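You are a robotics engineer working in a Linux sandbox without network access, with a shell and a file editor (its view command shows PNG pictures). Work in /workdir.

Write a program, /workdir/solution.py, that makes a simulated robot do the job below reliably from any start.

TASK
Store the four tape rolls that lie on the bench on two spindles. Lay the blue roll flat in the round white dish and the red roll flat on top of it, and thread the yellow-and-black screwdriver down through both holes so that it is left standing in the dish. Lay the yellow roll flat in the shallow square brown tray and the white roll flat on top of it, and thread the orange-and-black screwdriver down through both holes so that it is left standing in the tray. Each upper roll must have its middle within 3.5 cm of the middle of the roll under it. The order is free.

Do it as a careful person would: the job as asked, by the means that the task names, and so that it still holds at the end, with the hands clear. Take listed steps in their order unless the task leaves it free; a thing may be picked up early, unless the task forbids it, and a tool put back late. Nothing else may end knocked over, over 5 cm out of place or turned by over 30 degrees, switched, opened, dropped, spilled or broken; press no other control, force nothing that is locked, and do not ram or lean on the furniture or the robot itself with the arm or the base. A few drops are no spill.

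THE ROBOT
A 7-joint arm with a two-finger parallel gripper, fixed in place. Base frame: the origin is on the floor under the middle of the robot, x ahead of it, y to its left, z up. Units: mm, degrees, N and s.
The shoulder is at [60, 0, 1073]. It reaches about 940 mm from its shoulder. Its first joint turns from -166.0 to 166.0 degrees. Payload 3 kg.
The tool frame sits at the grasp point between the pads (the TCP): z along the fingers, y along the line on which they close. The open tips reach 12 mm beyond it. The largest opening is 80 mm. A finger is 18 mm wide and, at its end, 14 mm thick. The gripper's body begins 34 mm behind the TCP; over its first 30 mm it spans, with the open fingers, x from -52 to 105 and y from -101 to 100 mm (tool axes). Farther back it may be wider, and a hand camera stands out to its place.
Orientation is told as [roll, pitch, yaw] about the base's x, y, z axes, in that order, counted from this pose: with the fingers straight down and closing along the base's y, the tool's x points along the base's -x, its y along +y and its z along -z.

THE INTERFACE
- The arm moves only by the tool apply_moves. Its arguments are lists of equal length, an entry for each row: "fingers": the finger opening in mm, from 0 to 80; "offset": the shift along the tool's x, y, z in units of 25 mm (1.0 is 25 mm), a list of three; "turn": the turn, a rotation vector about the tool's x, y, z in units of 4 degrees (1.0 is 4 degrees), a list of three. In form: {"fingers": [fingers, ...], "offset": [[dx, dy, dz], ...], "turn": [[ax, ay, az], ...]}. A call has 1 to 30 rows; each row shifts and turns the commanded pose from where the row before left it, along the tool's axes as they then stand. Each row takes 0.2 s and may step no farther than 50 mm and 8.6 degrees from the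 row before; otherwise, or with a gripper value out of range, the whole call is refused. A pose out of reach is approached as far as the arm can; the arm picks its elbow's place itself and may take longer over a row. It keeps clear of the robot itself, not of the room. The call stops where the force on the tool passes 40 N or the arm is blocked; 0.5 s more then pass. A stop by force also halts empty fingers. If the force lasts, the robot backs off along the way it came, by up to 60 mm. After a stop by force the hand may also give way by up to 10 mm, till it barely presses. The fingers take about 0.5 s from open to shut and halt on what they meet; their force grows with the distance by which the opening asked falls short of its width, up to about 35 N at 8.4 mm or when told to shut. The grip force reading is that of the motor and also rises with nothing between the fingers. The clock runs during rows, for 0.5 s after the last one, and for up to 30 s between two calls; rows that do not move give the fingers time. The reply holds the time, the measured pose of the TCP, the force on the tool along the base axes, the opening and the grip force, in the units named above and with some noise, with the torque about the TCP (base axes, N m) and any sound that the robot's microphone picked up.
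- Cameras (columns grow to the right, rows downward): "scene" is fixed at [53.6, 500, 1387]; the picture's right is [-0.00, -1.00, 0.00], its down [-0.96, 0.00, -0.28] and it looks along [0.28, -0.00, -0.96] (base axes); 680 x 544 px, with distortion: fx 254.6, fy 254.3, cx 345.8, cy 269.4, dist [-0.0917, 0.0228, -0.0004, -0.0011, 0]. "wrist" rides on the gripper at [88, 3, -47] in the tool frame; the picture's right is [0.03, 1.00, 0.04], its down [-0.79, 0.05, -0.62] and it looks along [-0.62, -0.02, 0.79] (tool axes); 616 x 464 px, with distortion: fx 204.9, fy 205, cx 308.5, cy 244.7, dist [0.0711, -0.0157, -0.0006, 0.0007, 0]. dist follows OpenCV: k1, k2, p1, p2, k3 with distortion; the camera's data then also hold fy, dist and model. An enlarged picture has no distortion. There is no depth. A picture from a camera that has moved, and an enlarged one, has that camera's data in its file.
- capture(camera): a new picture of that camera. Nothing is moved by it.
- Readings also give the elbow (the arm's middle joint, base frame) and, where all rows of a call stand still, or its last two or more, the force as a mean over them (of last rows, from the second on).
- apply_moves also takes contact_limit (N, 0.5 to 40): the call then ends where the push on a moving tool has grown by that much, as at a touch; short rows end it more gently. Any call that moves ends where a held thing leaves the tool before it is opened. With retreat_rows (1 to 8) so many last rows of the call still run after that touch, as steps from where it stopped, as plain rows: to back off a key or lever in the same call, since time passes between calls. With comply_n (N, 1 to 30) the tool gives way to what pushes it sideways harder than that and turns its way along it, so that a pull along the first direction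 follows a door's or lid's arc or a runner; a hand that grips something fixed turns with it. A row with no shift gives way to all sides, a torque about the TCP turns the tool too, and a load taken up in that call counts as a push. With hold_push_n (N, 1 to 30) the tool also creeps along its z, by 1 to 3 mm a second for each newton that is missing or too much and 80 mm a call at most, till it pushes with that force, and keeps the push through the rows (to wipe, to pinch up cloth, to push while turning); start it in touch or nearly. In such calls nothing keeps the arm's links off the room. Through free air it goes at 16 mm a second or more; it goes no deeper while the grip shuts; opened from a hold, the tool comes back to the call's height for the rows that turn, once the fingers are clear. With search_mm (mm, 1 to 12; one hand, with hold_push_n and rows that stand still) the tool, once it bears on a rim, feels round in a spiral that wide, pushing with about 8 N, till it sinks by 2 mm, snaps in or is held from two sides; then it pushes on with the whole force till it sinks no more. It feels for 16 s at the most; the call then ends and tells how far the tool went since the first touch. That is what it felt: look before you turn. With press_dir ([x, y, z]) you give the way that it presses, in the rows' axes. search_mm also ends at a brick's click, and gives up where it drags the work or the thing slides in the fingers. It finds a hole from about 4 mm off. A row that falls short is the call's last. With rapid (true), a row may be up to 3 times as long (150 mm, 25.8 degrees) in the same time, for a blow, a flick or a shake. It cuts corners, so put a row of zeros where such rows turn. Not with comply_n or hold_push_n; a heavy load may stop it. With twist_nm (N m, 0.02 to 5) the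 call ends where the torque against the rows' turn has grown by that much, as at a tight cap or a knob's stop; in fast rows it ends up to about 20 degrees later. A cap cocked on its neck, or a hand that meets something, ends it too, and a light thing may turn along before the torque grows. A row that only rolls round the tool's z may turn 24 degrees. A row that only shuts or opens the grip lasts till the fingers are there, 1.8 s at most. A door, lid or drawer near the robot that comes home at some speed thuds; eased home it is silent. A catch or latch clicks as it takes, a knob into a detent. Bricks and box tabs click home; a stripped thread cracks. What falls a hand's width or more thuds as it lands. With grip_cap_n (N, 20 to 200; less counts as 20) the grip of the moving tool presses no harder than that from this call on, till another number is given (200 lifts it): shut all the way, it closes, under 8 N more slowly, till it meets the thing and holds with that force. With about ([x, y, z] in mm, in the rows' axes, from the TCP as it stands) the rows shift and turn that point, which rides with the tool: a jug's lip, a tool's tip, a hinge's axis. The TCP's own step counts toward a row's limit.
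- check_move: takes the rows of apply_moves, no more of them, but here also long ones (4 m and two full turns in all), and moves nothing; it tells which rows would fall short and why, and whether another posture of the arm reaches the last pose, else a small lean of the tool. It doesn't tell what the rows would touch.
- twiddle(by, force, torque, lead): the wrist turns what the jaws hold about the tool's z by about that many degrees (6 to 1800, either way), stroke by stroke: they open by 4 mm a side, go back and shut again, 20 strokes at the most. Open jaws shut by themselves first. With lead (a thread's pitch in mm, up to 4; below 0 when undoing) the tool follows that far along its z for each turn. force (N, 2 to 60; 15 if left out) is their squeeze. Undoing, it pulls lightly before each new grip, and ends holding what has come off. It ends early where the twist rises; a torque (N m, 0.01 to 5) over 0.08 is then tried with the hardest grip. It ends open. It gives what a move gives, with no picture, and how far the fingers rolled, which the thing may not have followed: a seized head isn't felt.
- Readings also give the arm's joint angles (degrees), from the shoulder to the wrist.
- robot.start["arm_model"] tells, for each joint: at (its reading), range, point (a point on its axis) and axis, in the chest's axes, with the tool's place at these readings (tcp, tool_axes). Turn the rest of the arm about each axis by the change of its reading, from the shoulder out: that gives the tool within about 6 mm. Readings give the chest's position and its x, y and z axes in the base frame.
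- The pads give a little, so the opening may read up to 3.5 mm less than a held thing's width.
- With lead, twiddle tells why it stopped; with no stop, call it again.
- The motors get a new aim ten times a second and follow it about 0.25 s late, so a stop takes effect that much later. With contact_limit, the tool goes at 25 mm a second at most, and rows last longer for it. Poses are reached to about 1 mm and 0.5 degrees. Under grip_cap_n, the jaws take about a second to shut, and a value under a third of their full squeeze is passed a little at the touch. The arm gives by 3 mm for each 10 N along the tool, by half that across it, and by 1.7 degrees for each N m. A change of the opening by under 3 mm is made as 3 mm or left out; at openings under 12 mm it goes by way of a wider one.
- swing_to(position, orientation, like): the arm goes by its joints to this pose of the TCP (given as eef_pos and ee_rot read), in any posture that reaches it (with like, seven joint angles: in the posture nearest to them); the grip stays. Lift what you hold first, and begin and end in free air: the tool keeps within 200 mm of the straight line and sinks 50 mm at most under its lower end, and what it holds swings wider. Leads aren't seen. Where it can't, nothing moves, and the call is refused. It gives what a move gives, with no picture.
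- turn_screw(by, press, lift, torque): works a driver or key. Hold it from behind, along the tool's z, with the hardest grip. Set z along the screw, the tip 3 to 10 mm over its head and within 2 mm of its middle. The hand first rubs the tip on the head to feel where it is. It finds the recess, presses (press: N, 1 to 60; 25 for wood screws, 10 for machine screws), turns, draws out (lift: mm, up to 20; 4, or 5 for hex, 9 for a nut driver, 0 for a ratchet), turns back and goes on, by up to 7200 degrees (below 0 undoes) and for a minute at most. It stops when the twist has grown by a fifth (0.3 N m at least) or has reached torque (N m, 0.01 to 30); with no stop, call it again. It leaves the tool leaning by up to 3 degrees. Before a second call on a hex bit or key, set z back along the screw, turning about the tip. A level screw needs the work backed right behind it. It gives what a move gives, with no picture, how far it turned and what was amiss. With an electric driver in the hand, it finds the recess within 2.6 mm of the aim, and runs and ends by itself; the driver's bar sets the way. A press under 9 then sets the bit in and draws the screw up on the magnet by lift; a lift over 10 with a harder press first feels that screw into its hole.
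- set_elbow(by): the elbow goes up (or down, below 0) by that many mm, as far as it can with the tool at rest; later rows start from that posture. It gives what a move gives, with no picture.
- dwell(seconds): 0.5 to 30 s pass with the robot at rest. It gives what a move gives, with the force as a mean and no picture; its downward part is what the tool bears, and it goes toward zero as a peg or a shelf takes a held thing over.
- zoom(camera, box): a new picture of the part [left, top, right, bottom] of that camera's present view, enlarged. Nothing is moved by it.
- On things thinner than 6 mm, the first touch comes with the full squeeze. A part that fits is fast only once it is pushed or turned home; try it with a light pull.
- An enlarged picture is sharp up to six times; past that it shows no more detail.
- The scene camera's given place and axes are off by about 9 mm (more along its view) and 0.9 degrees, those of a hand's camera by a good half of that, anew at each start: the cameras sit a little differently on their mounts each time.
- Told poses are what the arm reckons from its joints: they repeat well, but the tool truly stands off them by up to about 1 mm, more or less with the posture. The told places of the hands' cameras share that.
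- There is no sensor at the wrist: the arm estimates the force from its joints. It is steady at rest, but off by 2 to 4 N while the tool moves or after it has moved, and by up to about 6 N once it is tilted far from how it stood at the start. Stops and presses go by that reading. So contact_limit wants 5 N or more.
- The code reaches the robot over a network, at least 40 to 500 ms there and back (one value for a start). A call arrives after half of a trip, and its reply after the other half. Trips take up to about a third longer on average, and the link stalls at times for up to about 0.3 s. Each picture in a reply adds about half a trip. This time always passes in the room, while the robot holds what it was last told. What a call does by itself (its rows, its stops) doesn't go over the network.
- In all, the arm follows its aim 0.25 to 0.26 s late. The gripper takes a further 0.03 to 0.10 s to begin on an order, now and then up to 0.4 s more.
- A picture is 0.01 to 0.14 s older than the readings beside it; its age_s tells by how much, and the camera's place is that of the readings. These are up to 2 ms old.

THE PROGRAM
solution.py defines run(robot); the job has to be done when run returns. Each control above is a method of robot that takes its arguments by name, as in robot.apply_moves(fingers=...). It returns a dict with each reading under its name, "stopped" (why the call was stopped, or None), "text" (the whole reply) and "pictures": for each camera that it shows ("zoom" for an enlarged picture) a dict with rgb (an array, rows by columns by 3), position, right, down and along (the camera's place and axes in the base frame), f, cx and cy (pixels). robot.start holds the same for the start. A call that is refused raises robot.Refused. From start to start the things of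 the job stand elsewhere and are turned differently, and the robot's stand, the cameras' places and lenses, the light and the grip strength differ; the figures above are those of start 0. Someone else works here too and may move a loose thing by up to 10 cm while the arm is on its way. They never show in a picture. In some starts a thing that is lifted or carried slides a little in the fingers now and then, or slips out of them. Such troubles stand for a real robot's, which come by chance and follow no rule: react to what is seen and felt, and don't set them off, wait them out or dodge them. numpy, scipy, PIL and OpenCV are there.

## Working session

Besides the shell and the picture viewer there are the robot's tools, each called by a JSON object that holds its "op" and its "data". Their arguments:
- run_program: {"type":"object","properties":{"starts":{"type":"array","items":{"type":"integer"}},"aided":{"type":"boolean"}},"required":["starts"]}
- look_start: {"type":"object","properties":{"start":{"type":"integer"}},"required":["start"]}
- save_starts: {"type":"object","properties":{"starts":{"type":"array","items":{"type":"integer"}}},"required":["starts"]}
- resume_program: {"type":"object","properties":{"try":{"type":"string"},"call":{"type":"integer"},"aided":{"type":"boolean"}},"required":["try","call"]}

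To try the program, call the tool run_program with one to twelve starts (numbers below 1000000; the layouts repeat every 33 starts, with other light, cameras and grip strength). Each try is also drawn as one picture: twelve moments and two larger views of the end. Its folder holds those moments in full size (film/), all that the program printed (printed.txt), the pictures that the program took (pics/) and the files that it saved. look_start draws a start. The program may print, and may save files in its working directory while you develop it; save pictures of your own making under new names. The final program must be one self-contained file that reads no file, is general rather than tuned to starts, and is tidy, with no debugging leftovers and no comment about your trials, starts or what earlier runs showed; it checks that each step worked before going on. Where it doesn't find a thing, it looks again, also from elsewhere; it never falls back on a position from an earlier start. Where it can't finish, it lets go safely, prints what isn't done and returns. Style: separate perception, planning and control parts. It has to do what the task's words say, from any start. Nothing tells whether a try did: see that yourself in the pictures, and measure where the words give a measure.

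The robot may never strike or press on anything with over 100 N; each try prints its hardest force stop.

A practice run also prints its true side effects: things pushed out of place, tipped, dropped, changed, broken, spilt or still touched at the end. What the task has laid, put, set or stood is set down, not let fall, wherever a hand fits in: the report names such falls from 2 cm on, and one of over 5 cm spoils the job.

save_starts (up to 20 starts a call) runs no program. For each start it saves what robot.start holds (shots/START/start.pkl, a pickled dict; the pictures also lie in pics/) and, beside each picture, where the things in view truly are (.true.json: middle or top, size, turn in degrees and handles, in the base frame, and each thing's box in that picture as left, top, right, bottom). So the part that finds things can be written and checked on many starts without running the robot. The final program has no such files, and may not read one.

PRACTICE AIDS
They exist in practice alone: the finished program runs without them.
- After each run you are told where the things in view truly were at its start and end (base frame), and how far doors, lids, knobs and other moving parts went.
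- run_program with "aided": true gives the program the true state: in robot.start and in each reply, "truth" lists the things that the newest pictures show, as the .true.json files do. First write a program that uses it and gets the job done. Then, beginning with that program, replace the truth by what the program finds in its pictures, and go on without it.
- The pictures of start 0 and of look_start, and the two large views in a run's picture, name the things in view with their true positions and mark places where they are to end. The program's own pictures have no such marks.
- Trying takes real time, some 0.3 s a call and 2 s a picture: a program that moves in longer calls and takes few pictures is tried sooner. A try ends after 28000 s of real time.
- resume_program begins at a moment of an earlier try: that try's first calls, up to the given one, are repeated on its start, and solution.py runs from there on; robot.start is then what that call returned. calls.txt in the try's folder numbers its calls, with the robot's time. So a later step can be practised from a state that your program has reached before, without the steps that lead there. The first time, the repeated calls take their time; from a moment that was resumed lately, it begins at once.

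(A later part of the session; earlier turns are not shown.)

```bash
cd /workdir && cat src/c_kin.py src/d_plan.py
```

```text
# ======================================================================================
# Planning
# ======================================================================================

class Kinematics:
    """The arm's model, evaluated for many postures at once."""

    def __init__(self, start):
        model = start["arm_model"]
        chest = Frame(start["chest position"], np.array(start["chest axes"]).T)
        self.home = np.array(model["at"])
        self.limits = np.array(model["range"])
        self.points = chest.place(model["point"])
        self.axes = unit(np.array(model["axis"]) @ chest.axes.T)
        self.tool = chest @ Frame(model["tcp"], np.array(model["tool_axes"]).T)
        self.shoulder, elbow, wrist = self.points[[0, 3, 5]]
        bend = np.degrees(np.arccos(unit(elbow - self.shoulder) @ unit(wrist - elbow)))
        self.limits[3, 0] = self.home[3] - bend + 2.0      # the elbow never goes past straight

    def azimuth(self, point):
        return bearing(np.asarray(point[:3]) - self.shoulder)

    def forward(self, joints):
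        """Tool positions, tool axes, joint points and joint axes of postures [n, 7]."""
        rotation = np.tile(np.eye(3), (len(joints), 1, 1))
        shift = np.zeros((len(joints), 3))
        points, axes = [], []
        for point, axis, angle in zip(self.points, self.axes, (joints - self.home).T):
            points.append(rotation @ point + shift)
            axes.append(rotation @ axis)
            rotation = rotation @ turn(angle[:, None] * axis)
            shift = points[-1] - rotation @ point
        return (rotation @ self.tool.origin + shift, rotation @ self.tool.axes,
                np.stack(points, 1), np.stack(axes, 1))

    def follow(self, joints, poses):
        """Postures reached from `joints` by the least motion, and by how much each falls short."""
        lever = 200.0
        wanted = pose_axes(poses)
        for rounds_left in (3, 2, 1, 0):
            position, axes, joint_points, joint_axes = self.forward(joints)
            twist = Rotation.from_matrix(wanted @ axes.transpose(0, 2, 1)).as_rotvec()
            error = np.hstack([poses[:, :3] - position, lever * twist])
            if not rounds_left:
                break
            jacobian = np.concatenate([np.cross(joint_axes, position[:, None] - joint_points),
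                                       lever * joint_axes], 2)
            normal = jacobian.transpose(0, 2, 1) @ jacobian + 60.0 * np.eye(6)
            step = np.degrees(jacobian @ np.linalg.solve(normal, error[..., None]))[..., 0]
            step /= np.maximum(np.abs(step).max(1, keepdims=True) / 15.0, 1.0)
            joints = np.clip(joints + step, *self.limits.T)
        return joints, np.linalg.norm(error, axis=1)

    def room(self, joints):
        """How far each posture is from the nearest end of a joint's range, the straight elbow aside."""
        room = np.abs(joints[..., None] - self.limits)
        room[:, 3, 0] = np.inf
        return room.min((1, 2))

    def wrist_and_forearm(self, joints):
        """Spheres [n, m, 4] round the wrist and forearm, and the reach that is left in the arm."""
        _, _, points, axes = self.forward(joints)
        elbow, wrist, along, side = points[:, 3], points[:, 5], axes[:, 4], axes[:, 5]
        layout = np.array([(0, 0, 58), (0, 45, 58), (0, 85, 56), (70, 80, 54), (140, 55, 58),
                           (210, 15, 66), (290, 0, 66)], float)
        centres = (wrist[:, None] - layout[:, :1] * along[:, None] + layout[:, 1:2] * side[:, None])
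        radii = np.broadcast_to(layout[:, 2:], centres.shape[:2] + (1,))
        spare = (np.linalg.norm(elbow - self.shoulder, axis=1) + np.linalg.norm(wrist - elbow, axis=1)
                 - np.linalg.norm(wrist - self.shoulder, axis=1))
        return np.concatenate([centres, radii], 2), spare


HAND_SPHERES = np.array(                                    # x, y, z, radius in the tool frame
    [(0, y, -52, 18) for y in np.linspace(-84, 84, 8)]
    + [(x, y, -42, 8) for x in (-10, 10) for y in (-93, 93)]
    + [(0, y, -72, 32) for y in np.linspace(-71, 71, 5)]
    + [(-37, y, -53, 16) for y in (-25, 0, 25)]
    + [(100, 0, -60, 25), (65, 0, -90, 18)]                 # camera and bracket
    + [(0, 0, -125, 52), (0, 50, -130, 40), (0, -50, -130, 40), (0, 0, -190, 54), (0, 0, -250, 54)],
    float)

CAMERA = np.array([88.0, 0.0, -47.0])                       # roughly, in the tool frame

ROLL_GRIP_DEPTH = 14.0      # of the TCP under a roll's upper face
DRIVER_GRIP = 37.0          # of the TCP from a screwdriver's butt
RIM_NUDGE = 2.0             # a screwdriver is leant so far into the rim, lest it fall against that and skid
ROLL_OPENING, ROLL_RELEASE, DRIVER_OPENING, DRIVER_RELEASE = 38.0, 27.0, 45.0, 62.0
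TUG_LENGTH = 60.0           # by which a roll is drawn out from under an obstacle

Option = namedtuple("Option", "cost poses")
Load = namedtuple("Load", "name frame")                     # a held thing, in the tool frame


def finger_spheres(opening):
    return np.array([(0, side * (opening / 2 + out), z, radius) for side in (-1, 1)
                     for out, z, radius in ((6, 3, 9), (9, -11, 11), (12, -25, 14))], float)


def grip_sizes(name, station):
    """The thickness of a thing and the opening to grip it with; `station` is the grip's x in its frame."""
    if name in ROLLS:
        return 16.0, ROLL_OPENING
    return (5.5, 17.0) if station > HANDLE_LENGTH[name] else (31.0, DRIVER_OPENING)


def thing_spheres(name, frame):
    """A roll or a screwdriver as spheres."""
    if name in DRIVERS:
        handle = HANDLE_LENGTH[name]
        stations = np.append(np.linspace(15, handle - 10, 6), np.linspace(handle + 12, DRIVER_LENGTH[name] - 3, 6))
        middles, radii = np.outer(stations, heading(0.0)), np.repeat([HANDLE_RADIUS + 1, SHAFT_RADIUS + 1], 6)
    else:
        rims = [circle(ROLL_RADIUS - 7, height, 12)[0] for height in (8, ROLL_HEIGHT - 8)]
        middles = np.vstack([*rims, circle(ROLL_RADIUS - ROLL_HEIGHT / 2, ROLL_HEIGHT / 2, 8)[0]])
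        radii = np.repeat([8.0, ROLL_HEIGHT / 2], [24, 8])
    return np.column_stack([frame.place(middles), radii])


def columns(name, frame):
    """A thing as upright cylinders: x, y, height of the top, radius."""
    if name in DRIVERS:
        spheres = thing_spheres(name, frame)
        return spheres + spheres[:, 3:] * [0, 0, 1, 0]
    if name == TRAY:
        steps = np.linspace(-1, 1, 13)
        rim = [(a, b) for a in steps for b in steps if max(abs(a), abs(b)) == 1] * (TRAY_HALF - 2.5)
        return np.array([(*frame.place([x, y, TRAY_HEIGHT]), 3.0) for x, y in rim])
    if name == DISH:
        return np.array([(*frame.place(DISH_HEIGHT * UP), DISH_RADIUS)])
    sin, cos = np.sin(np.radians(frame.tilt())), abs(frame.axes[2, 2])
    top = frame.place(ROLL_HEIGHT / 2 * UP) + (ROLL_HEIGHT / 2 * cos + ROLL_RADIUS * sin) * UP
    return np.array([(*top, ROLL_RADIUS + 5 * sin)])


def carried(spheres, poses):
    """Spheres of the tool frame at each of the poses."""
    middles = spheres[:, :3] @ pose_axes(poses).transpose(0, 2, 1) + poses[:, None, :3]
    return np.concatenate([middles, np.broadcast_to(spheres[:, 3:], (*middles.shape[:2], 1))], 2)


def corrected(pose, name, before, after):
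    """The pose, moved as the thing's frame has been."""
    if name in ROLLS:
        return shifted(pose, middle_of(name, after) - middle_of(name, before))
    swing = wrap(bearing(after.axes[:, 0]) - bearing(before.axes[:, 0]))
    return np.array([*after.place(before.local(pose[:3])), pose[3] + swing, *pose[4:]])


class Planner:
    """Chooses grips and paths that the arm can follow and that keep it clear of the things."""

    def __init__(self, kinematics, scene, arm):
        self.kinematics, self.scene, self.arm = kinematics, scene, arm
        self.failed_grips = []      # since the last one that held; others are preferred to them

    # ---- judging candidates ----

    def _gaps(self, spheres, obstacles, floor):
        """Least distance of spheres [n, m, 4] from upright cylinders and from a level over the bench."""
        gaps = (spheres[..., 2] - spheres[..., 3]).min(1) - self.scene.bench - floor
        if len(obstacles):
            offset = np.float32(spheres[:, :, None, :3]) - np.float32(obstacles[:, :3])
            beside, above = np.hypot(offset[..., 0], offset[..., 1]) - np.float32(obstacles[:, 3]), offset[..., 2]
            distance = np.hypot(hinge(beside), hinge(above)) + np.minimum(np.maximum(beside, above), 0)
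            gaps = np.minimum(gaps, (distance.min(2) - spheres[..., 3]).min(1))
        return gaps

    def _tall_gaps(self, spheres):
        distances = self.scene.tall.query(spheres[..., :3], eps=0.05, distance_upper_bound=170.0)[0]
        return (distances - spheres[..., 3]).min(1, initial=999.0)

    def _hidden(self, poses, target):
        """Cost of having tall obstacles between the camera at these poses and `target`."""
        eyes = carried(np.append(CAMERA, 0.0)[None], np.asarray(poses))
        cones = eyes + np.linspace(0.1, 0.9, 9)[:, None] * (np.append(target, BORE_RADIUS) - eyes)
        return 8 * hinge(10 - self._tall_gaps(cones))

    def _brink(self, name, points):
        """Cost of holding a thing where, if it slipped, it would fall from these points; screwdrivers roll far."""
        inside = np.maximum(self.scene.front.local(points)[..., 0], -20.0)
        if name in DRIVERS:
            inside -= 0.35 * (points[..., 2] - self.scene.bench)
        return hinge(110 - inside) + 4 * hinge(50 - inside)

    def _obstacles(self, without=()):
        parts = [columns(name, frame) for name, frame in self.scene.things.items() if name not in without]
        return np.vstack(parts) if parts else np.zeros((0, 4))

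    def _judge(self, paths, opening=None, touching=(), in_transit=False, clutter=CLUTTER_HEIGHT):
        """Cost of each path [n, waypoints, 6]; infinite where the arm could not follow it.

        Fingers and load may come near the things named in `touching`. Unless the paths are for
        transit, the way to their first waypoint only sets the arm's posture.
        """
        solid, avoided = self._obstacles(), self._obstacles(touching)
        fingers = finger_spheres(self.arm.width if opening is None else opening)
        tips = np.vstack([fingers, thing_spheres(*self.arm.load)]) if self.arm.load else fingers

        def clearances(poses, links):
            body, ends = np.concatenate([carried(HAND_SPHERES, poses), links], 1), carried(tips, poses)
            return np.array([self._gaps(body, solid, clutter),
                             self._gaps(ends, avoided, clutter if in_transit else -30.0),
                             self._tall_gaps(np.concatenate([body, ends[:, :len(fingers)]], 1)),
                             self._tall_gaps(ends[:, len(fingers):])])

        least = np.array([[-6.0], [-6.0], [-20.0], [-20.0]])
        if in_transit:
            links = self.kinematics.wrist_and_forearm(self.arm.joints[None])[0]
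            least = np.minimum(least, clearances(self.arm.pose[None], links) - 1)
        joints = np.tile(self.arm.joints, (len(paths), 1))
        corners = np.concatenate([np.tile(self.arm.pose, (len(paths), 1, 1)), paths], 1)
        worst, summed, riskiest = np.zeros((3, len(paths)))
        for leg in range(paths.shape[1]):
            start, change = corners[:, leg], corners[:, leg + 1] - corners[:, leg]
            lengths = np.maximum(np.linalg.norm(change[:, :3], axis=1), 2.4 * np.abs(change[:, 3:]).max(1))
            steps = int(lengths.max() / 35) + 1
            for step in range(1, steps + 1):
                poses = start + change * step / steps
                joints, short = self.kinematics.follow(joints, poses)
                if not (in_transit or leg or step == steps):
                    continue
                links, spare = self.kinematics.wrist_and_forearm(joints)
                gaps = clearances(poses, links)
                body, ends, tall = gaps[0], gaps[1], gaps[2:]
                cost = (3 * hinge(35 - body) + 30 * hinge(5 - body)
                        + 4 * hinge((25 if in_transit else 15) - ends) + 30 * hinge(2 - ends)
                        + 0.5 * hinge(100 - tall.min(0)) + (4 * hinge(40 - tall) + 20 * hinge(10 - tall)).sum(0)
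                        + 3 * hinge(20 - self.kinematics.room(joints)) + 4 * hinge(15 - spare)
                        + hinge(np.abs(joints[:, 2]) - 50))
                aloft = self.arm.load and (in_transit or not leg)
                risk = self._brink(self.arm.load.name, poses[:, :3]) / 3 if aloft else 0.0
                summed += (cost + risk) * lengths / steps / 300
                riskiest = np.maximum(riskiest, risk)
                worst = np.maximum(worst, np.where((short < 1.5) & (gaps > least).all(0), cost, np.inf))
        return worst + summed + riskiest

    def _best(self, options, purpose, limit=np.inf, seeing=None, **conditions):
        """The poses of the option that costs least; the point `seeing` should be in view from its first."""
        if options:
            paths = np.array([option.poses for option in options])
            costs = self._judge(paths, **conditions) + [option.cost for option in options]
            if seeing is not None:
                costs += self._hidden(paths[:, 0], seeing)
            for grip in self.failed_grips:
                costs += 500 * hinge(1 - np.abs(paths[:, -1] - grip).max(1) / 25)
            note_plan(self, purpose, costs, paths)  #DEV
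            if costs.min() < limit:
                return paths[costs.argmin()]
        raise OutOfReach(f"there is no clear way to {purpose}")

    def _yaws(self, point, step=15.0):
        return np.round(self.kinematics.azimuth(point) / step) * step + np.arange(-120.0, 211.0, step)

    def _turning(self, pose):
        return np.abs(pose[3:] - self.arm.pose[3:]).sum() / 12

    # ---- paths and viewpoints ----

    def route(self, goal):
        """Waypoints from the present pose to `goal`, no higher than they need to be."""
        start, shoulder = self.arm.pose, self.kinematics.shoulder
        direct = np.array([[goal]])
        if self._judge(direct, in_transit=True)[0] < 10:
            return direct[0]
        options = [Option(0.0, [start, goal, goal])]
        for rise, inward, (early, late) in product((0, 30, 70, 120, 190), (0, 60, 140, 240),
                                                   ((0, 1), (0.5, 1), (1, 1), (0, 0.5))):
            vias = []
            for end, share in ((start, early), (goal, late)):
                pull = min(inward, hinge(level_distance(end, shoulder) - 400))
                position = end[:3] - pull * heading(self.kinematics.azimuth(end))
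                position[2] = max(start[2], goal[2]) + rise
                vias.append(np.append(position, start[3:] + share * (goal[3:] - start[3:])))
            options.append(Option(5 + rise / 4 + inward / 10 + 4 * (early + 1 - late), [*vias, goal]))
< truncated lines 275-292 >
                                  [make_pose(self.kinematics.shoulder + radius * heading(yaw) + height * UP, yaw)]))
        return self._best(options, "straighten the arm")[0]

    def viewpoint(self, target, distance, yaws=None, pitches=(0.0,), roll=0.0, limit=np.inf):
        """A pose from which the hand camera sees `target` past the fingers and their load."""
        load, aside = self.arm.load, 0.0
        if load and load.name in ROLLS:
            aside = -0.4 * distance * np.sign(load.frame.origin[1])
        options = []
        yaws = self._yaws(target) if yaws is None else wrap(yaws, self.kinematics.azimuth(target) + 45)
        for yaw, pitch, slope, farther in product(yaws, pitches, (0.2, 0.45) if load else (0.45, 0.7), (0, 70)):
            pose, ahead = make_pose(target, yaw, pitch, roll), distance + farther
            pose[:3] -= pose_axes(pose) @ [CAMERA[0] - slope * (ahead - CAMERA[2]), aside, ahead]
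            cost = self._turning(pose) + np.linalg.norm(pose[:3] - self.arm.pose[:3]) / 20 + farther / 3
            options.append(Option(cost + abs(pitch - pitches[0]), [pose]))
        return self._best(options, "get a view", limit, seeing=target)[0]

    # ---- rolls ----

    def _pinches(self, roll):
        """Paths [yaw, kind of grip] from a pose to look from down to a pinch of the roll's wall."""
        axis = roll.axes[:, 2]
        lean = Rotation.align_vectors(axis, UP)[0].as_matrix()
        middle = roll.place((ROLL_HEIGHT - ROLL_GRIP_DEPTH) * UP)
        yaws, paths = self._yaws(middle), []
        for yaw, side, pitch in product(yaws, (-1, 1), (0, 12, 24, -8, -14)):
            axes = lean @ pose_axes(make_pose(middle, yaw, pitch))
            grip = frame_pose(Frame(middle + side * WALL_MIDDLE * axes[:, 1], axes), yaw)
            paths.append([shifted(grip, 36 * axis - 45 * axes[:, 2]), shifted(grip, 36 * axis), grip])
        return np.reshape(paths, (len(yaws), -1, 3, 6))

    def roll_grip(self, name, limit=np.inf):
        """Poses to look from, to pause just over the roll and to pinch it, such that it can be set down too."""
        paths = self._pinches(self.scene.things[name])
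        later = np.zeros(paths.shape[1])
        if BELOW[name] in self.scene.things:
            onward = self._pinches(Frame(self.scene.seat(name)))
            costs = self._judge(onward.reshape(-1, 3, 6), ROLL_RELEASE, THINGS).reshape(onward.shape[:2])
            later = np.minimum(costs.min(0), 2000) + np.abs(onward[0, :, 0, 5])
        middle = middle_of(name, self.scene.things[name])
        swung = middle + 1.5 * (paths[:, :, -1, :3] - middle)       # a slipping roll swings past its pinch
        costs = later - later.min() + self._brink(name, swung)
        options = [Option(cost + self._turning(path[0]), path)
                   for cost, path in zip(costs.ravel(), paths.reshape(-1, 3, 6))]
        return self._best(options, f"grip the {name}", limit, seeing=middle, opening=ROLL_OPENING, touching=[name])

    def _ways_to_room(self, point):
        """Level offsets from a point to the places that rolls have left, or else towards the bench's front."""
        others = [middle_of(*thing) for thing in self.scene.things.items()]
        return ([(berth.origin - point) * [1, 1, 0] for berth in self.scene.berths[ROLLS]
                 if all(level_distance(berth.origin, other) > ROLL_RADIUS for other in others)]
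                or [-TUG_LENGTH * self.scene.front.axes[:, 0]])

    def roll_tug(self, name):
        """Poses to look from, over and in the roll's bore with shut fingers, drawn into the open, and raised."""
        middle = middle_of(name, self.scene.things[name])
        options = []
        for way in map(unit, self._ways_to_room(middle)):
            drawn = thing_spheres(name, Frame(TUG_LENGTH * way) @ self.scene.things[name])[None]
            crowding = (20 * hinge(10 - self._gaps(drawn, self._obstacles([name]), -50)[0])
                        + 3 * hinge(80 - self._tall_gaps(drawn + [0, 0, 110, 0])[0]))
            for aside, pitch, roll in product(range(-30, 31, 10), (-10, -18, -25, -31), (0, -7, 7)):
                yaw = wrap(bearing(-way) + aside, self.kinematics.azimuth(middle) + 45)
                pose = make_pose(middle - 3 * UP, yaw, pitch, roll)
                back = -pose_axes(pose)[:, 2]
                hooked = shifted(pose, 12 * unit(back * [1, 1, 0]))
                pulled = shifted(pose, (TUG_LENGTH + 21) * way + 4 * UP)     # rising, so as not to wedge the roll
                options.append(Option(crowding + abs(aside) + abs(roll) + abs(pitch),
                                      [shifted(hooked, 125 * back), shifted(hooked, 25 * back), hooked,
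                                       pulled, shifted(pulled, 50 * back - 15 * way)]))
        return self._best(options, f"draw out the {name}", 1200, middle, opening=0.0, touching=[name], clutter=-10.0)

    def flat_pose(self, place, yaw):
        """The pose near that yaw at which the held thing lies at the frame `place`, a roll turned any way."""
        name, held = self.arm.load
        if name in ROLLS:
            axes = pose_axes(make_pose(place.origin, yaw)) @ held.axes
            place = Frame(place.origin, Rotation.align_vectors(UP, axes[:, 2])[0].as_matrix() @ axes)
        return frame_pose(place @ held.inverse(), yaw)

    def _share_in_view(self, pose, seat):
        """How much of a seat's rim the camera sees past the held roll."""
        tool = pose_frame(pose)
        eye, rim = tool.place(CAMERA), seat + circle(WALL_MIDDLE, 0, 36)[0]
        x, y, z = (tool @ self.arm.load.frame).local(np.linspace(rim, eye, 30)).T
        blocked = ((np.hypot(x, y) < ROLL_RADIUS + 4) & (z > -4) & (z < ROLL_HEIGHT + 4)).any(1)
        inward, _, ahead = ((rim - eye) @ tool.axes * [-1, 1, 1]).T
        return np.mean(~blocked & (inward > -0.1 * ahead) & (inward < 1.2 * ahead))

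    def laying(self):
        """Poses from which to see the held roll's seat, over that seat, and on it."""
        name = self.arm.load.name
        seat = self.scene.seat(name)
        choose = partial(self._best, purpose=f"lay the {name}", opening=ROLL_RELEASE,
                         touching=[other for other in SPINDLE_OF[name] if other != TRAY])
        poses = [self.flat_pose(Frame(seat), yaw) for yaw in self._yaws(seat, 10.0)]
        leaving = self._tall_gaps(carried(HAND_SPHERES, np.array(poses)) + [0, 0, 36, 0])
        pose = choose([Option(self._turning(pose) + 3 * hinge(40 - gap) + 20 * hinge(10 - gap), [pose])
                       for pose, gap in zip(poses, leaving)])[0]
        lowest = max(self.scene.bench + CLUTTER_HEIGHT + 25 - seat[2], 22.0)
        options = []
        for aside, way, height in product((12, 45, 80), range(0, 360, 30), {lowest, max(lowest, 45.0), 95.0}):
            look = shifted(pose, aside * heading(way) + height * UP)
            share = self._share_in_view(look, seat)
            if share > 0.35:
                cost = 400 * hinge(0.65 - share) + (aside + height) / 10 + 2 * hinge(45 - height)
                options += [Option(cost + 42 - hover, [look, shifted(pose, hover * UP)])
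                            for hover in ((42,) if BELOW[name] == TRAY else (42, 12))]
        return *choose(options, seeing=seat), pose

    def withdrawal(self, name):
        """Poses with the fingers off a thing that they have let go, and as far back from there as there is room."""
        back = -self.arm.frame.axes[:, 2]
        free = shifted(self.arm.pose, 36 * (UP if name in ROLLS else back))
        poses = np.array([shifted(free, distance * back) for distance in (0, 15, 30, 45)])
        gaps = self._tall_gaps(carried(HAND_SPHERES, poses))
        return free, poses[np.minimum.accumulate(gaps) >= min(gaps[0] - 1, 20)][-1]

    def putting_aside(self):
        """Poses over a free berth, and with the held thing lying there."""
        name = self.arm.load.name
        options = []
        for berth, nearer in product(self.scene.berths[kind_of(name)], (0, 30, 60)):
            place = Frame(-nearer * heading(self.kinematics.azimuth(berth.origin))) @ berth
            for yaw, height in product(self._yaws(place.origin, 15.0 if name in ROLLS else 150.0), (180, 120, 70)):
                pose = self.flat_pose(place, yaw)
                over = shifted(pose, np.clip(self.arm.pose[2] - pose[2], 70, height) * UP)
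                cost = self._turning(pose) + level_distance(pose, self.arm.pose) / 5 + 4 * nearer + (180 - height) / 4
                options.append(Option(cost, [over, pose]))
        return self._best(options, f"put the {name} aside", opening=self.arm.width + 11, clutter=25.0)

    # ---- screwdrivers ----

    def driver_grip(self, name, limit=np.inf):
        """Poses to look from, to pause just over the handle, and to grip it with the camera at its butt."""
        driver = self.scene.things[name]
        point = driver.place([DRIVER_GRIP, 0, 0])
        yaw = wrap(bearing(driver.axes[:, 0]), self.kinematics.azimuth(point) + 45)
        options = []
        for pitch, roll, inward in product((0, -4, 4), (0, 4, -4, 8, -8), (0, 20)):
            grip = make_pose(point, yaw, dip(driver.axes[:, 0]) + pitch, roll)
            back = -pose_axes(grip)[:, 2]
            grip = shifted(grip, (2 + abs(roll) / 4) * back)
            look = shifted(grip, 95 * back - inward * heading(self.kinematics.azimuth(point)))
            options.append(Option(4 * abs(pitch) + 4 * abs(roll) + inward / 2, [look, shifted(grip, 35 * back), grip]))
        return self._best(options, f"grip the {name}", limit, opening=DRIVER_OPENING, touching=[name])

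    def driver_fetch(self, name):
        """For a screwdriver that lies too far or awkwardly: any grip that will do to shift it."""
        driver, handle = self.scene.things[name], HANDLE_LENGTH[name]
        options = []
        for station, way, pitch, roll in product((22, 42, 60, handle - 14, handle + 16), (1, -1),
                                                 (0, 15, 30, 38), range(-33, 37, 3)):
            point = driver.place([station, 0, 0])
            azimuth = self.kinematics.azimuth(point)
            yaw = wrap(bearing(way * driver.axes[:, 0]), azimuth + 45)
            grip = make_pose(point, yaw, dip(way * driver.axes[:, 0]) + pitch, roll * np.sign(wrap(azimuth - yaw)))
            slant = np.radians(np.abs(grip[4:]))
            lowest = ((grip_sizes(name, station)[1] / 2 + 14) * np.sin(slant[0])
                      + (12 * np.cos(slant[1]) + 9 * np.sin(slant[1])) * np.cos(slant[0]))
            back = -pose_axes(grip)[:, 2]
            clearance = np.interp(abs(roll), (6, 18), (1.0, -2.8))  # rolled, it grips deep enough only from the bench
            shy = hinge(self.scene.bench + clearance + lowest - point[2]) / back[2]
            grip = shifted(grip, shy * back)
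            cost = (8 * shy + 25 * hinge(shy - 6) + 2 * abs(roll) + pitch / 2
                    + abs(station - 55) / 3 + 25 * (station > handle))
            options.append(Option(cost, [shifted(grip, 90 * back - 15 * heading(azimuth)),
                                         shifted(grip, 32 * back), grip]))
        return self._best(options, f"reach the {name}", opening=DRIVER_OPENING, touching=[name], clutter=-10.0)

    def driver_shift(self):
        """Poses that take the held screwdriver, just off the bench, to where it can be gripped well."""
        name, held = self.arm.load
        middle = middle_of(name, self.arm.frame @ held)
        ways = [min(self._ways_to_room(middle), key=np.linalg.norm)]
        ways += [(middle_of(name, berth) - middle) * [1, 1, 0] for berth in self.scene.berths[DRIVERS]]
        raised = shifted(self.arm.pose, 6 * UP)
        obstacles = self._obstacles()
        options = []
        for way, share, swing in product(ways, np.linspace(0, 1, 9), range(-90, 91, 15)):
            goal = raised.copy()
            goal[:3] = middle + share * way + turn(swing * UP) @ (raised[:3] - middle)
            goal[3] += swing
            moved = pose_frame(goal) @ held
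            grip = make_pose(moved.place([DRIVER_GRIP, 0, 0]), bearing(moved.axes[:, 0]))
            hand = carried(HAND_SPHERES, grip[None])
            twist = wrap(grip[3] - self.kinematics.azimuth(grip) - 45)
            gaps = np.array([self._gaps(thing_spheres(name, moved)[None], obstacles, -50),
                             self._gaps(hand, obstacles, -50), self._tall_gaps(hand)])
            cost = (5 * hinge(level_distance(grip, self.kinematics.shoulder) - 750) + 10 * hinge(abs(twist) - 130)
                    + 10 * hinge(40 - gaps).sum() + abs(swing) + share * np.linalg.norm(way) / 4
                    + 5 * hinge(40 - displacement(name, self.arm.frame @ held, moved)))
            options.append(Option(cost, [raised, goal]))
        return self._best(options, f"shift the {name}", 900, clutter=-10.0)

    def driver_pose(self, tip, yaw, lean, toward):
        """The pose near that yaw at which the held screwdriver stands on `tip` and leans that way."""
        name, held = self.arm.load
        axes = pose_axes(make_pose(tip, yaw, 90.0))
        wanted = -np.sin(np.radians(lean)) * heading(toward) - np.cos(np.radians(lean)) * UP
        axes = Rotation.align_vectors(wanted, axes @ held.axes[:, 0])[0].as_matrix() @ axes
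        return frame_pose(Frame(tip - axes @ held.place([DRIVER_LENGTH[name], 0, 0]), axes), yaw)

    def threading(self):
        """Poses with the tip over the bore and on its floor, leant to the rim, withdrawn, and raised."""
        name = self.arm.load.name
        floor, rim = self.scene.bore(name)
        depth = rim[2] - floor[2]
        top_heavy = depth < DRIVER_LENGTH[name] - HANDLE_LENGTH[name]   # then it must stand steeply, near the wall
        thickness, off_middle = (SHAFT_RADIUS, 24.0) if top_heavy else (COLLAR_RADIUS, 3.5)
        options = []
        for yaw, aside, slant in product(self._yaws(floor, 10.0), (0, -50, 50, -90, 90, -125, 125), (4.0, 8.0)):
            toward = yaw + 180 + aside
            play = BORE_RADIUS - thickness + RIM_NUDGE + (rim - floor) @ heading(toward)
            foot = np.clip(play - depth * np.tan(np.radians(slant + 3)), 0, off_middle)
            tip, lean = floor + foot * heading(toward), np.degrees(np.arctan((play - foot) / depth))
            slant = min(slant, lean - 3)        # while it goes in
            over = self.driver_pose(rim + 32 * UP + 4 * (slant - 4) * heading(toward), yaw, slant, toward)
            standing, leant = (self.driver_pose(tip, yaw, angle, toward) for angle in (slant, lean))
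            withdrawn = shifted(leant, 40 * heading(yaw) + 25 * UP)
            cost = 3 * self._turning(over) + abs(aside) / 4 + 2 * hinge(abs(aside) - 90) + 20 * abs(slant - 4)
            options.append(Option(cost + 3 * lean, [over, standing, leant, withdrawn, shifted(withdrawn, 70 * UP)]))
        return self._best(options, f"thread the {name}", opening=DRIVER_RELEASE, touching=SPINDLE_OF[name])
```

```bash
cd /workdir && cat src/f_job.py
```

```text
# ======================================================================================
# The job
# ======================================================================================

STATION_SPACING = 29.0      # in azimuth, between the places from which the bench is surveyed
CALIBRATION_VIEWS = ((-70, 0, 20), (10, 0, -25), (95, 0, -22), (170, 25, 0))    # yaw, pitch, roll
ORDER = ("blue roll", "yellow roll", "white roll", "red roll", *DRIVERS)   # the taller stack is finished last
MOST_ATTEMPTS = 10          # for each thing
MISSES_BEFORE_CLEARING = 2  # after so many failures to pick a thing up, its tall neighbours are taken away
TOLERANCES = (6, 10, 14, 18, 18, 18)    # approach by approach: how far off a thing may be seen without a new plan


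class Observer:
    """Takes the hand camera to where it sees what the job needs to know."""

    def __init__(self, arm, scene, planner):
        self.arm, self.scene, self.planner = arm, scene, planner
        self.azimuth = planner.kinematics.azimuth
        azimuths = self.azimuth(arm.pose) + STATION_SPACING * np.arange(-9, 10)
        self.stations = list(azimuths[np.abs(azimuths) < 140])
        self.search_turns = cycle((-40, 40, 120))   # each look for a lost thing comes from another side
        self.blind_spots = []       # poses from which a thing was not seen although it was there, with its name

    def travel(self, pose):
        self.arm.move(*self.planner.route(pose))

    def view(self):
        """A new view; it also tells how the load lies in the fingers, and leaves out what that hides."""
        shot = self.arm.shot()
        if self.arm.load:
            name, held = self.arm.load
            between_fingers = self.scene.view(Shot(shot.picture, shot.screens[:1]))
            if name in ROLLS:
                self.arm.load = Load(name, refit_held_roll(name, held, self.arm.frame, between_fingers))
            elif driver_has_slid(name, held, self.arm.frame, between_fingers):
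                raise Slid(f"the {name} has slid in the fingers")
            shot.screens.append(outline(name, self.arm.frame @ self.arm.load.frame))
        return self.scene.view(shot)

    def rest(self):
        self.travel(self.planner.rest_pose())
        self.arm.untwist()

    def straighten_arm(self):
        if self.arm.twisted():
            with suppress(Setback):
                self.rest()

    # ---- at the beginning ----

    def survey(self):
        """Finds the bench, the things and the tall obstacles, and calibrates the camera."""
        self.arm.opening = 0.0
        series = self._visit_stations()
        if not self.scene.things:
            raise Setback("none of the things is to be seen")
        self.straighten_arm()
        self.scene.calibrate([shots[0] for shots in series] + self._slanted_shots())
        self.scene.take_stock(series)

    def _visit_stations(self):
        """A series of shots from each station that is near a thing; from further ones while any is missing."""
        waiting, series, first = list(self.stations), [], self.azimuth(self.arm.pose)
        while waiting:
            found = np.array([self.azimuth(middle_of(*thing)) for thing in self.scene.things.items()] or [first])
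            near = [station for station in waiting if np.abs(found - station).min() < 0.7 * STATION_SPACING]
            if not near and len(self.scene.things) == len(THINGS):
                break
            station = min(near or waiting,
                          key=lambda station: abs(station - (self.azimuth(self.arm.pose) if near else found.mean())))
            waiting.remove(station)
            with suppress(Setback):
                series.append([self._shot_from(pose) for pose in self.planner.station(station)])
                self.scene.add_station(series[-1])
        return series

    def _slanted_shots(self):
        middles = np.array([middle_of(*thing) for thing in self.scene.things.items() if thing[0] in ROUND_THINGS])
        if not len(middles):
            return []
        target = min(middles, key=lambda middle: np.linalg.norm(middles - middle, axis=1).mean()
                     + level_distance(middle, self.planner.kinematics.shoulder))
        shots = []
        for yaw, pitch, roll in CALIBRATION_VIEWS:
            with suppress(Setback):
                yaws = self.azimuth(target) + yaw + np.array([0, -15, 15, -30, 30])
                shots.append(self._shot_from(self.planner.viewpoint(target, 220, yaws, [pitch], roll, limit=150)))
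        return shots

    def _shot_from(self, pose):
        self.travel(pose)
        return self.arm.shot()

    # ---- during the work ----

    def look_at(self, target, yaws=None):
        if self.arm.load and self.arm.load.name in DRIVERS:
            self.travel(self.planner.viewpoint(target, 240, yaws, (50, 30, 10)))
        else:
            self.travel(self.planner.viewpoint(target, 170, yaws, (-15, -5, 5)))
        return self.view()

    def find(self, name):
        """Searches for a thing that isn't where it was: round that place, then all over the bench."""
        self.scene.forget(name)
        place = self.arm.pose[:3]
        if self.scene.last_seen[name]:
            place = np.append(middle_of(name, self.scene.last_seen[name])[:2], self.scene.bench + 100)
            for turned in islice(self.search_turns, 3):
                with suppress(Setback):
                    view = self.look_at(place, self.azimuth(place) + turned + np.array([0, -15, 15]))
                    if self.scene.update(name, view, radius=200.0):
                        return
        for station in sorted(self.stations, key=lambda station: abs(station - self.azimuth(place)))[:6]:
            with suppress(Setback):
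                self.travel(self.planner.station(station)[0])
                view = self.view()
                if self.scene.update(name, view, ahead_of(view), SURVEY_RADIUS):
                    return
        raise Setback(f"the {name} is nowhere to be seen")

    def watch(self, name, view=None, tolerance=6):
        """Looks at a thing until it is seen at rest; returns whether it is still where it was."""
        first = self.scene.things[name]
        for _ in range(8):
            before = self.scene.things[name]
            if not self.scene.update(name, view or self.view()):
                return self._is_only_hidden(name)
            if displacement(name, before, self.scene.things[name]) < 6:
                break
            view = None
        return displacement(name, first, self.scene.things[name]) < tolerance

    def _is_only_hidden(self, name):
        """Whether this is a known blind spot for the thing; if not, the thing is searched for."""
        pose, expected = self.arm.pose, self.scene.things[name]
        if any(other == name and np.abs(pose - spot).max() < 12 for spot, other in self.blind_spots):
            return True
        self.find(name)
        if displacement(name, expected, self.scene.things[name]) < 6:
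            self.blind_spots.append((pose, name))
        return False


class Job:
    """Brings one thing after the other to its place, and looks to see that it is there."""

    def __init__(self, robot):
        self.arm = Arm(robot)
        self.scene = Scene(robot.start["pictures"]["scene"]["position"], self.arm.pose[2] - 200)
        self.planner = Planner(Kinematics(robot.start), self.scene, self.arm)
        self.observer = Observer(self.arm, self.scene, self.planner)
        self.attempts, self.misses = Counter(), Counter()

    def run(self):
        self.observer.survey()
        while name := self._next() or self._next_after_inspection():
            self.attempts[name] += 1
            note('STEP', name, self.attempts[name])  #DEV
            self._attempt(self._bring, name)

    def finish(self):
        """Leaves the hand empty and clear; returns the things that are not in their places."""
        for step in (self._put_aside, self._lower_and_let_go):
            if self.arm.load:
                self._attempt(step)
        self._attempt(self._stand_back)
        return [name for name in ORDER if not self.scene.in_place(name)]

    def _next(self):
        for name in ORDER:
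            ready = BELOW[name] not in BELOW or self.scene.in_place(BELOW[name])
            if ready and not self.scene.in_place(name) and self.attempts[name] < MOST_ATTEMPTS:
                return name
        return None

    def _next_after_inspection(self):
        for spindle in reversed(SPINDLES):
            self._attempt(self._inspect, spindle)
        return self._next()

    def _attempt(self, step, *arguments):
        try:
            step(*arguments)
        except Slipped as slip:
            print(f"Setback: {slip}.")
            note('SLIP', slip)  #DEV
            self.scene.lose(slip.name, slip.frame)
        except Slid as slide:
            print(f"Setback: {slide}.")
            note('SLIP', slide)  #DEV
        except Setback as setback:
            print(f"Setback: {setback}.")
            note('SETBACK', setback, self.arm.pose.round())  #DEV
            if step != self._back_off:
                self._attempt(self._back_off)

    def _back_off(self):
        if self.arm.pose[2] < self.scene.bench + 330:
            outward = heading(self.observer.azimuth(self.arm.pose))
            self.arm.feel(shifted(self.arm.pose, 50 * UP - 10 * outward), force=10)

    def _stand_back(self):
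        self.observer.travel(self.planner.station(self.observer.azimuth(self.arm.pose))[0])

    def _inspect(self, spindle):
        """Looks at what can be seen of a spindle: its top roll and its screwdriver."""
        stack = [name for name in spindle[:3] if self.scene.in_place(name)]
        if stack and not self.arm.load:
            self.arm.opening = 0.0
            target, view = middle_of(stack[-1], self.scene.things[stack[-1]]) + 20 * UP, None
            if self.scene.in_place(spindle.driver):
                driver = self.scene.things[spindle.driver]
                target = driver.place([60, 0, 0])
                with suppress(OutOfReach):              # best not from where its butt points
                    view = self.observer.look_at(target, bearing(-driver.axes[:, 0]) + np.arange(-80, 81, 20))
            view = view or self.observer.look_at(target)
            for name in (stack[-1], spindle.driver):
                if self.scene.in_place(name) and not self.observer.watch(name, view):
                    view = None

    def _bring(self, name):
        self.observer.blind_spots.clear()
        if self.arm.load:
            self._put_aside()
        if BELOW[name] not in self.scene.things:
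            self.observer.find(BELOW[name])
        if name not in self.scene.things or self.misses[name]:
            self.observer.find(name)
        if self.scene.in_place(name):
            return
        self._make_room(name)
        pick_up, leave = (self._pick_up_roll, self._lay) if name in ROLLS else (self._pick_up_driver, self._thread)
        try:
            pick_up(name)
        except Setback:
            self.misses[name] += 1
            raise
        self.misses[name] = 0
        leave(name)

    def _make_room(self, name):
        in_the_way = self.scene.lying_on(name) + self.scene.lying_on(BELOW[name])
        for other in dict.fromkeys(in_the_way):
            if other != name:
                self._clear_away(other)
        if self.misses[name] == MISSES_BEFORE_CLEARING:
            with suppress(OutOfReach):
                for other in self.scene.rising_over(name, 170.0, 40.0):
                    self._clear_away(other)

    # ---- taking ----

    def _pick_up(self, name, plan):
        self._lift(self._seize(name, plan))

    def _lift(self, way_out):
        name, held = self.arm.load
        axis = (self.arm.frame @ held).axes[:, 0]
        if name in DRIVERS and dip(axis) > 35:
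            way_out = [shifted(self.arm.pose, -140 * axis)]
        if self.arm.feel(*way_out, force=12):
            raise Setback(f"the {name} has caught on something")

    def _pick_up_roll(self, name):
        """If there is no good grip on the roll where it lies, it is first drawn into the open."""
        for limit in (350, 450) if self.scene.on_bench(name) else ():
            with suppress(OutOfReach):
                self._pick_up(name, partial(self.planner.roll_grip, limit=limit))
                return
            with suppress(OutOfReach):
                self._tug(name)
        self._pick_up(name, self.planner.roll_grip)

    def _pick_up_driver(self, name):
        """If there is no good grip on the screwdriver where it lies, it is first taken to a better place."""
        if not self.scene.on_bench(name) and self.scene.berths[DRIVERS]:
            self._clear_away(name)
        with suppress(OutOfReach):
            self._pick_up(name, partial(self.planner.driver_grip, limit=700))
            return
        self._fetch(name)
        self._pick_up(name, self.planner.driver_grip)

    def _clear_away(self, name):
        self._pick_up(name, self.planner.roll_grip if name in ROLLS else self.planner.driver_fetch)
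        self._put_aside()

    def _approach(self, name, plan, shut=False):
        """Goes to just over a thing, following it if it moves; returns the plan's poses for where it lies then."""
        things = self.scene.things
        for tolerance in TOLERANCES:
            planned, poses = things[name], plan(name)
            self.arm.opening = 0.0 if shut else grip_sizes(name, planned.local(poses[-1, :3])[0])[1]
            self.observer.travel(poses[0])
            if self.observer.watch(name, tolerance=tolerance):
                if self.arm.feel(corrected(poses[1], name, planned, things[name]), force=9):
                    self._give_up_grip(poses[-1], [poses[0]], f"something bars the way to the {name}")
                if self.observer.watch(name, tolerance=tolerance):
                    return [corrected(pose, name, planned, things[name]) for pose in poses]
        raise Setback(f"the {name} does not stay where it is")

    def _give_up_grip(self, grip, way_back, reason):
        self.planner.failed_grips.append(grip)
        self.arm.move(*way_back, stride=18)
        raise Setback(reason)

    def _tug(self, name):
        _, above, hooked, pulled, raised = self._approach(name, self.planner.roll_tug, shut=True)
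        self.arm.feel(above, hooked, stride=4, force=9)
        if np.linalg.norm(self.arm.pose[:3] - hooked[:3]) > 4:
            self._give_up_grip(raised, [above], f"the fingers have missed the hole of the {name}")
        self.arm.feel(pulled, force=10)
        self.scene.things[name] = Frame((self.arm.pose[:3] - hooked[:3]) * [0.9, 0.9, 0]) @ self.scene.things[name]
        self.arm.move(self.arm.pose + raised - pulled, stride=10)

    def _seize(self, name, plan):
        """Comes down on a thing and closes the fingers on it; returns the way back."""
        arm, things = self.arm, self.scene.things
        self.observer.straighten_arm()
        look, above, grip = self._approach(name, plan)
        thickness, opening = grip_sizes(name, things[name].local(grip[:3])[0])
        arm.feel(above, grip, stride=4)
        if np.linalg.norm(arm.pose[:3] - grip[:3]) < 6:
            arm.grip(0.0)
        if abs(arm.width - thickness) > thickness / 4 + 2.5:
            note('width', arm.width)  #DEV
            arm.grip(opening)
            self._give_up_grip(grip, [above, look], f"the fingers have missed the {name}")
        arm.load = Load(name, arm.frame.inverse() @ things[name])
        self.scene.take(name)
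        self.planner.failed_grips.clear()
        return above, look

    def _fetch(self, name):
        """Takes a screwdriver to where it can be gripped for threading: just over the bench, if there is room."""
        way_out = self._seize(name, self.planner.driver_fetch)
        try:
            shift = self.planner.driver_shift()
        except OutOfReach:
            self._lift(way_out)
            self._put_aside()
        else:
            self.arm.feel(*shift, force=10)
            self._set_down(shifted(self.arm.pose, -8 * UP))

    # ---- leaving ----

    def _let_go(self):
        (name, held), self.arm.load = self.arm.load, None
        self.scene.things[name] = self.arm.frame @ held
        self.arm.grip(self.arm.width + 11)

    def _lay(self, name):
        self.observer.view()
        for tolerance in TOLERANCES:
            self._check_below(name)
            look, over, planned = self.planner.laying()
            self.observer.travel(look)
            if self.observer.watch(BELOW[name], tolerance=tolerance):
                break
        else:
            raise Setback(f"the {BELOW[name]} does not stay where it is")
        arm = self.arm
        pose = self.planner.flat_pose(Frame(self.scene.seat(name)), arm.pose[3])
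        arm.move(pose + over - planned, stride=12)
        if arm.feel(shifted(pose, 8 * UP)):
            raise Setback(f"something is in the way of the {name}")
        self._set_down(shifted(pose, 3 * UP))       # pressing could squeeze a roll underneath out sideways

    def _check_below(self, name):
        if not self.scene.in_place(BELOW[name]):
            raise Setback(f"the {BELOW[name]} is no longer in its place")

    def _put_aside(self):
        try:
            over, lying_there = self.planner.putting_aside()
        except OutOfReach:
            self.observer.rest()
            over, lying_there = self.planner.putting_aside()
        self.observer.travel(over)
        touched = self.arm.feel(shifted(lying_there, 18 * UP))
        self._set_down(self.arm.pose if touched else lying_there)

    def _set_down(self, pose):
        """Goes the last few millimetres, lets go, withdraws and sees how the thing lies."""
        arm, name = self.arm, self.arm.load.name
        arm.feel(pose, stride=1.5, force=5)
        note('down', (arm.pose - pose).round(1))  #DEV
        self._let_go()
        arm.move(*self.planner.withdrawal(name), stride=20)
        self.observer.watch(name)

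    def _lower_and_let_go(self):
        self.arm.feel(shifted(self.arm.pose, (self.scene.bench - self.arm.pose[2]) * UP), force=6)
        self._let_go()
        self.arm.move(shifted(self.arm.pose, -60 * self.arm.frame.axes[:, 2]), stride=15)

    def _thread(self, name):
        self.observer.view()
        for tolerance in TOLERANCES:
            self._check_below(name)
            yaws = self.planner.threading()[0, 3] + np.arange(-75, 46, 15)
            if self.observer.watch(BELOW[name], self.observer.look_at(self.scene.bore(name)[1], yaws), tolerance):
                break
        else:
            raise Setback(f"the {BELOW[name]} does not stay where it is")
        self._check_below(name)
        arm = self.arm
        over, standing, leant, *away = self.planner.threading()
        self.observer.travel(over)
        self.observer.view()
        if arm.feel(shifted(standing, 14 * UP)) or not arm.feel(shifted(standing, -10 * UP), stride=1.5, force=5):
            tip = (arm.frame @ arm.load.frame).place([DRIVER_LENGTH[name], 0, 0])
            if abs(tip[2] - self.scene.seat(BELOW[name])[2]) < 15:
                self.scene.off_centre.add(BELOW[name])
            arm.move(over, stride=15)
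            raise Setback(f"the {name} has missed the floor under the holes")
        note('down', (arm.pose - standing).round(1))  #DEV
        arm.move(shifted(leant, (arm.pose[2] - standing[2] - 0.8) * UP), stride=4)     # the tip stays on the floor
        self._let_go()
        arm.grip(DRIVER_RELEASE)
        arm.move(*away, stride=15)
        self._inspect(SPINDLE_OF[name])


def run(robot):
    job = Job(robot)
    try:
        job.run()
    except Exception as error:      # whatever it is, the hand is still to be emptied and taken clear
        print(f"The job cannot go on: {error}.")
        note(traceback.format_exc())  #DEV
    missing = job.finish()
    print("Not in place: " + ", ".join(missing) + "." if missing else "Both spindles are complete.")
```

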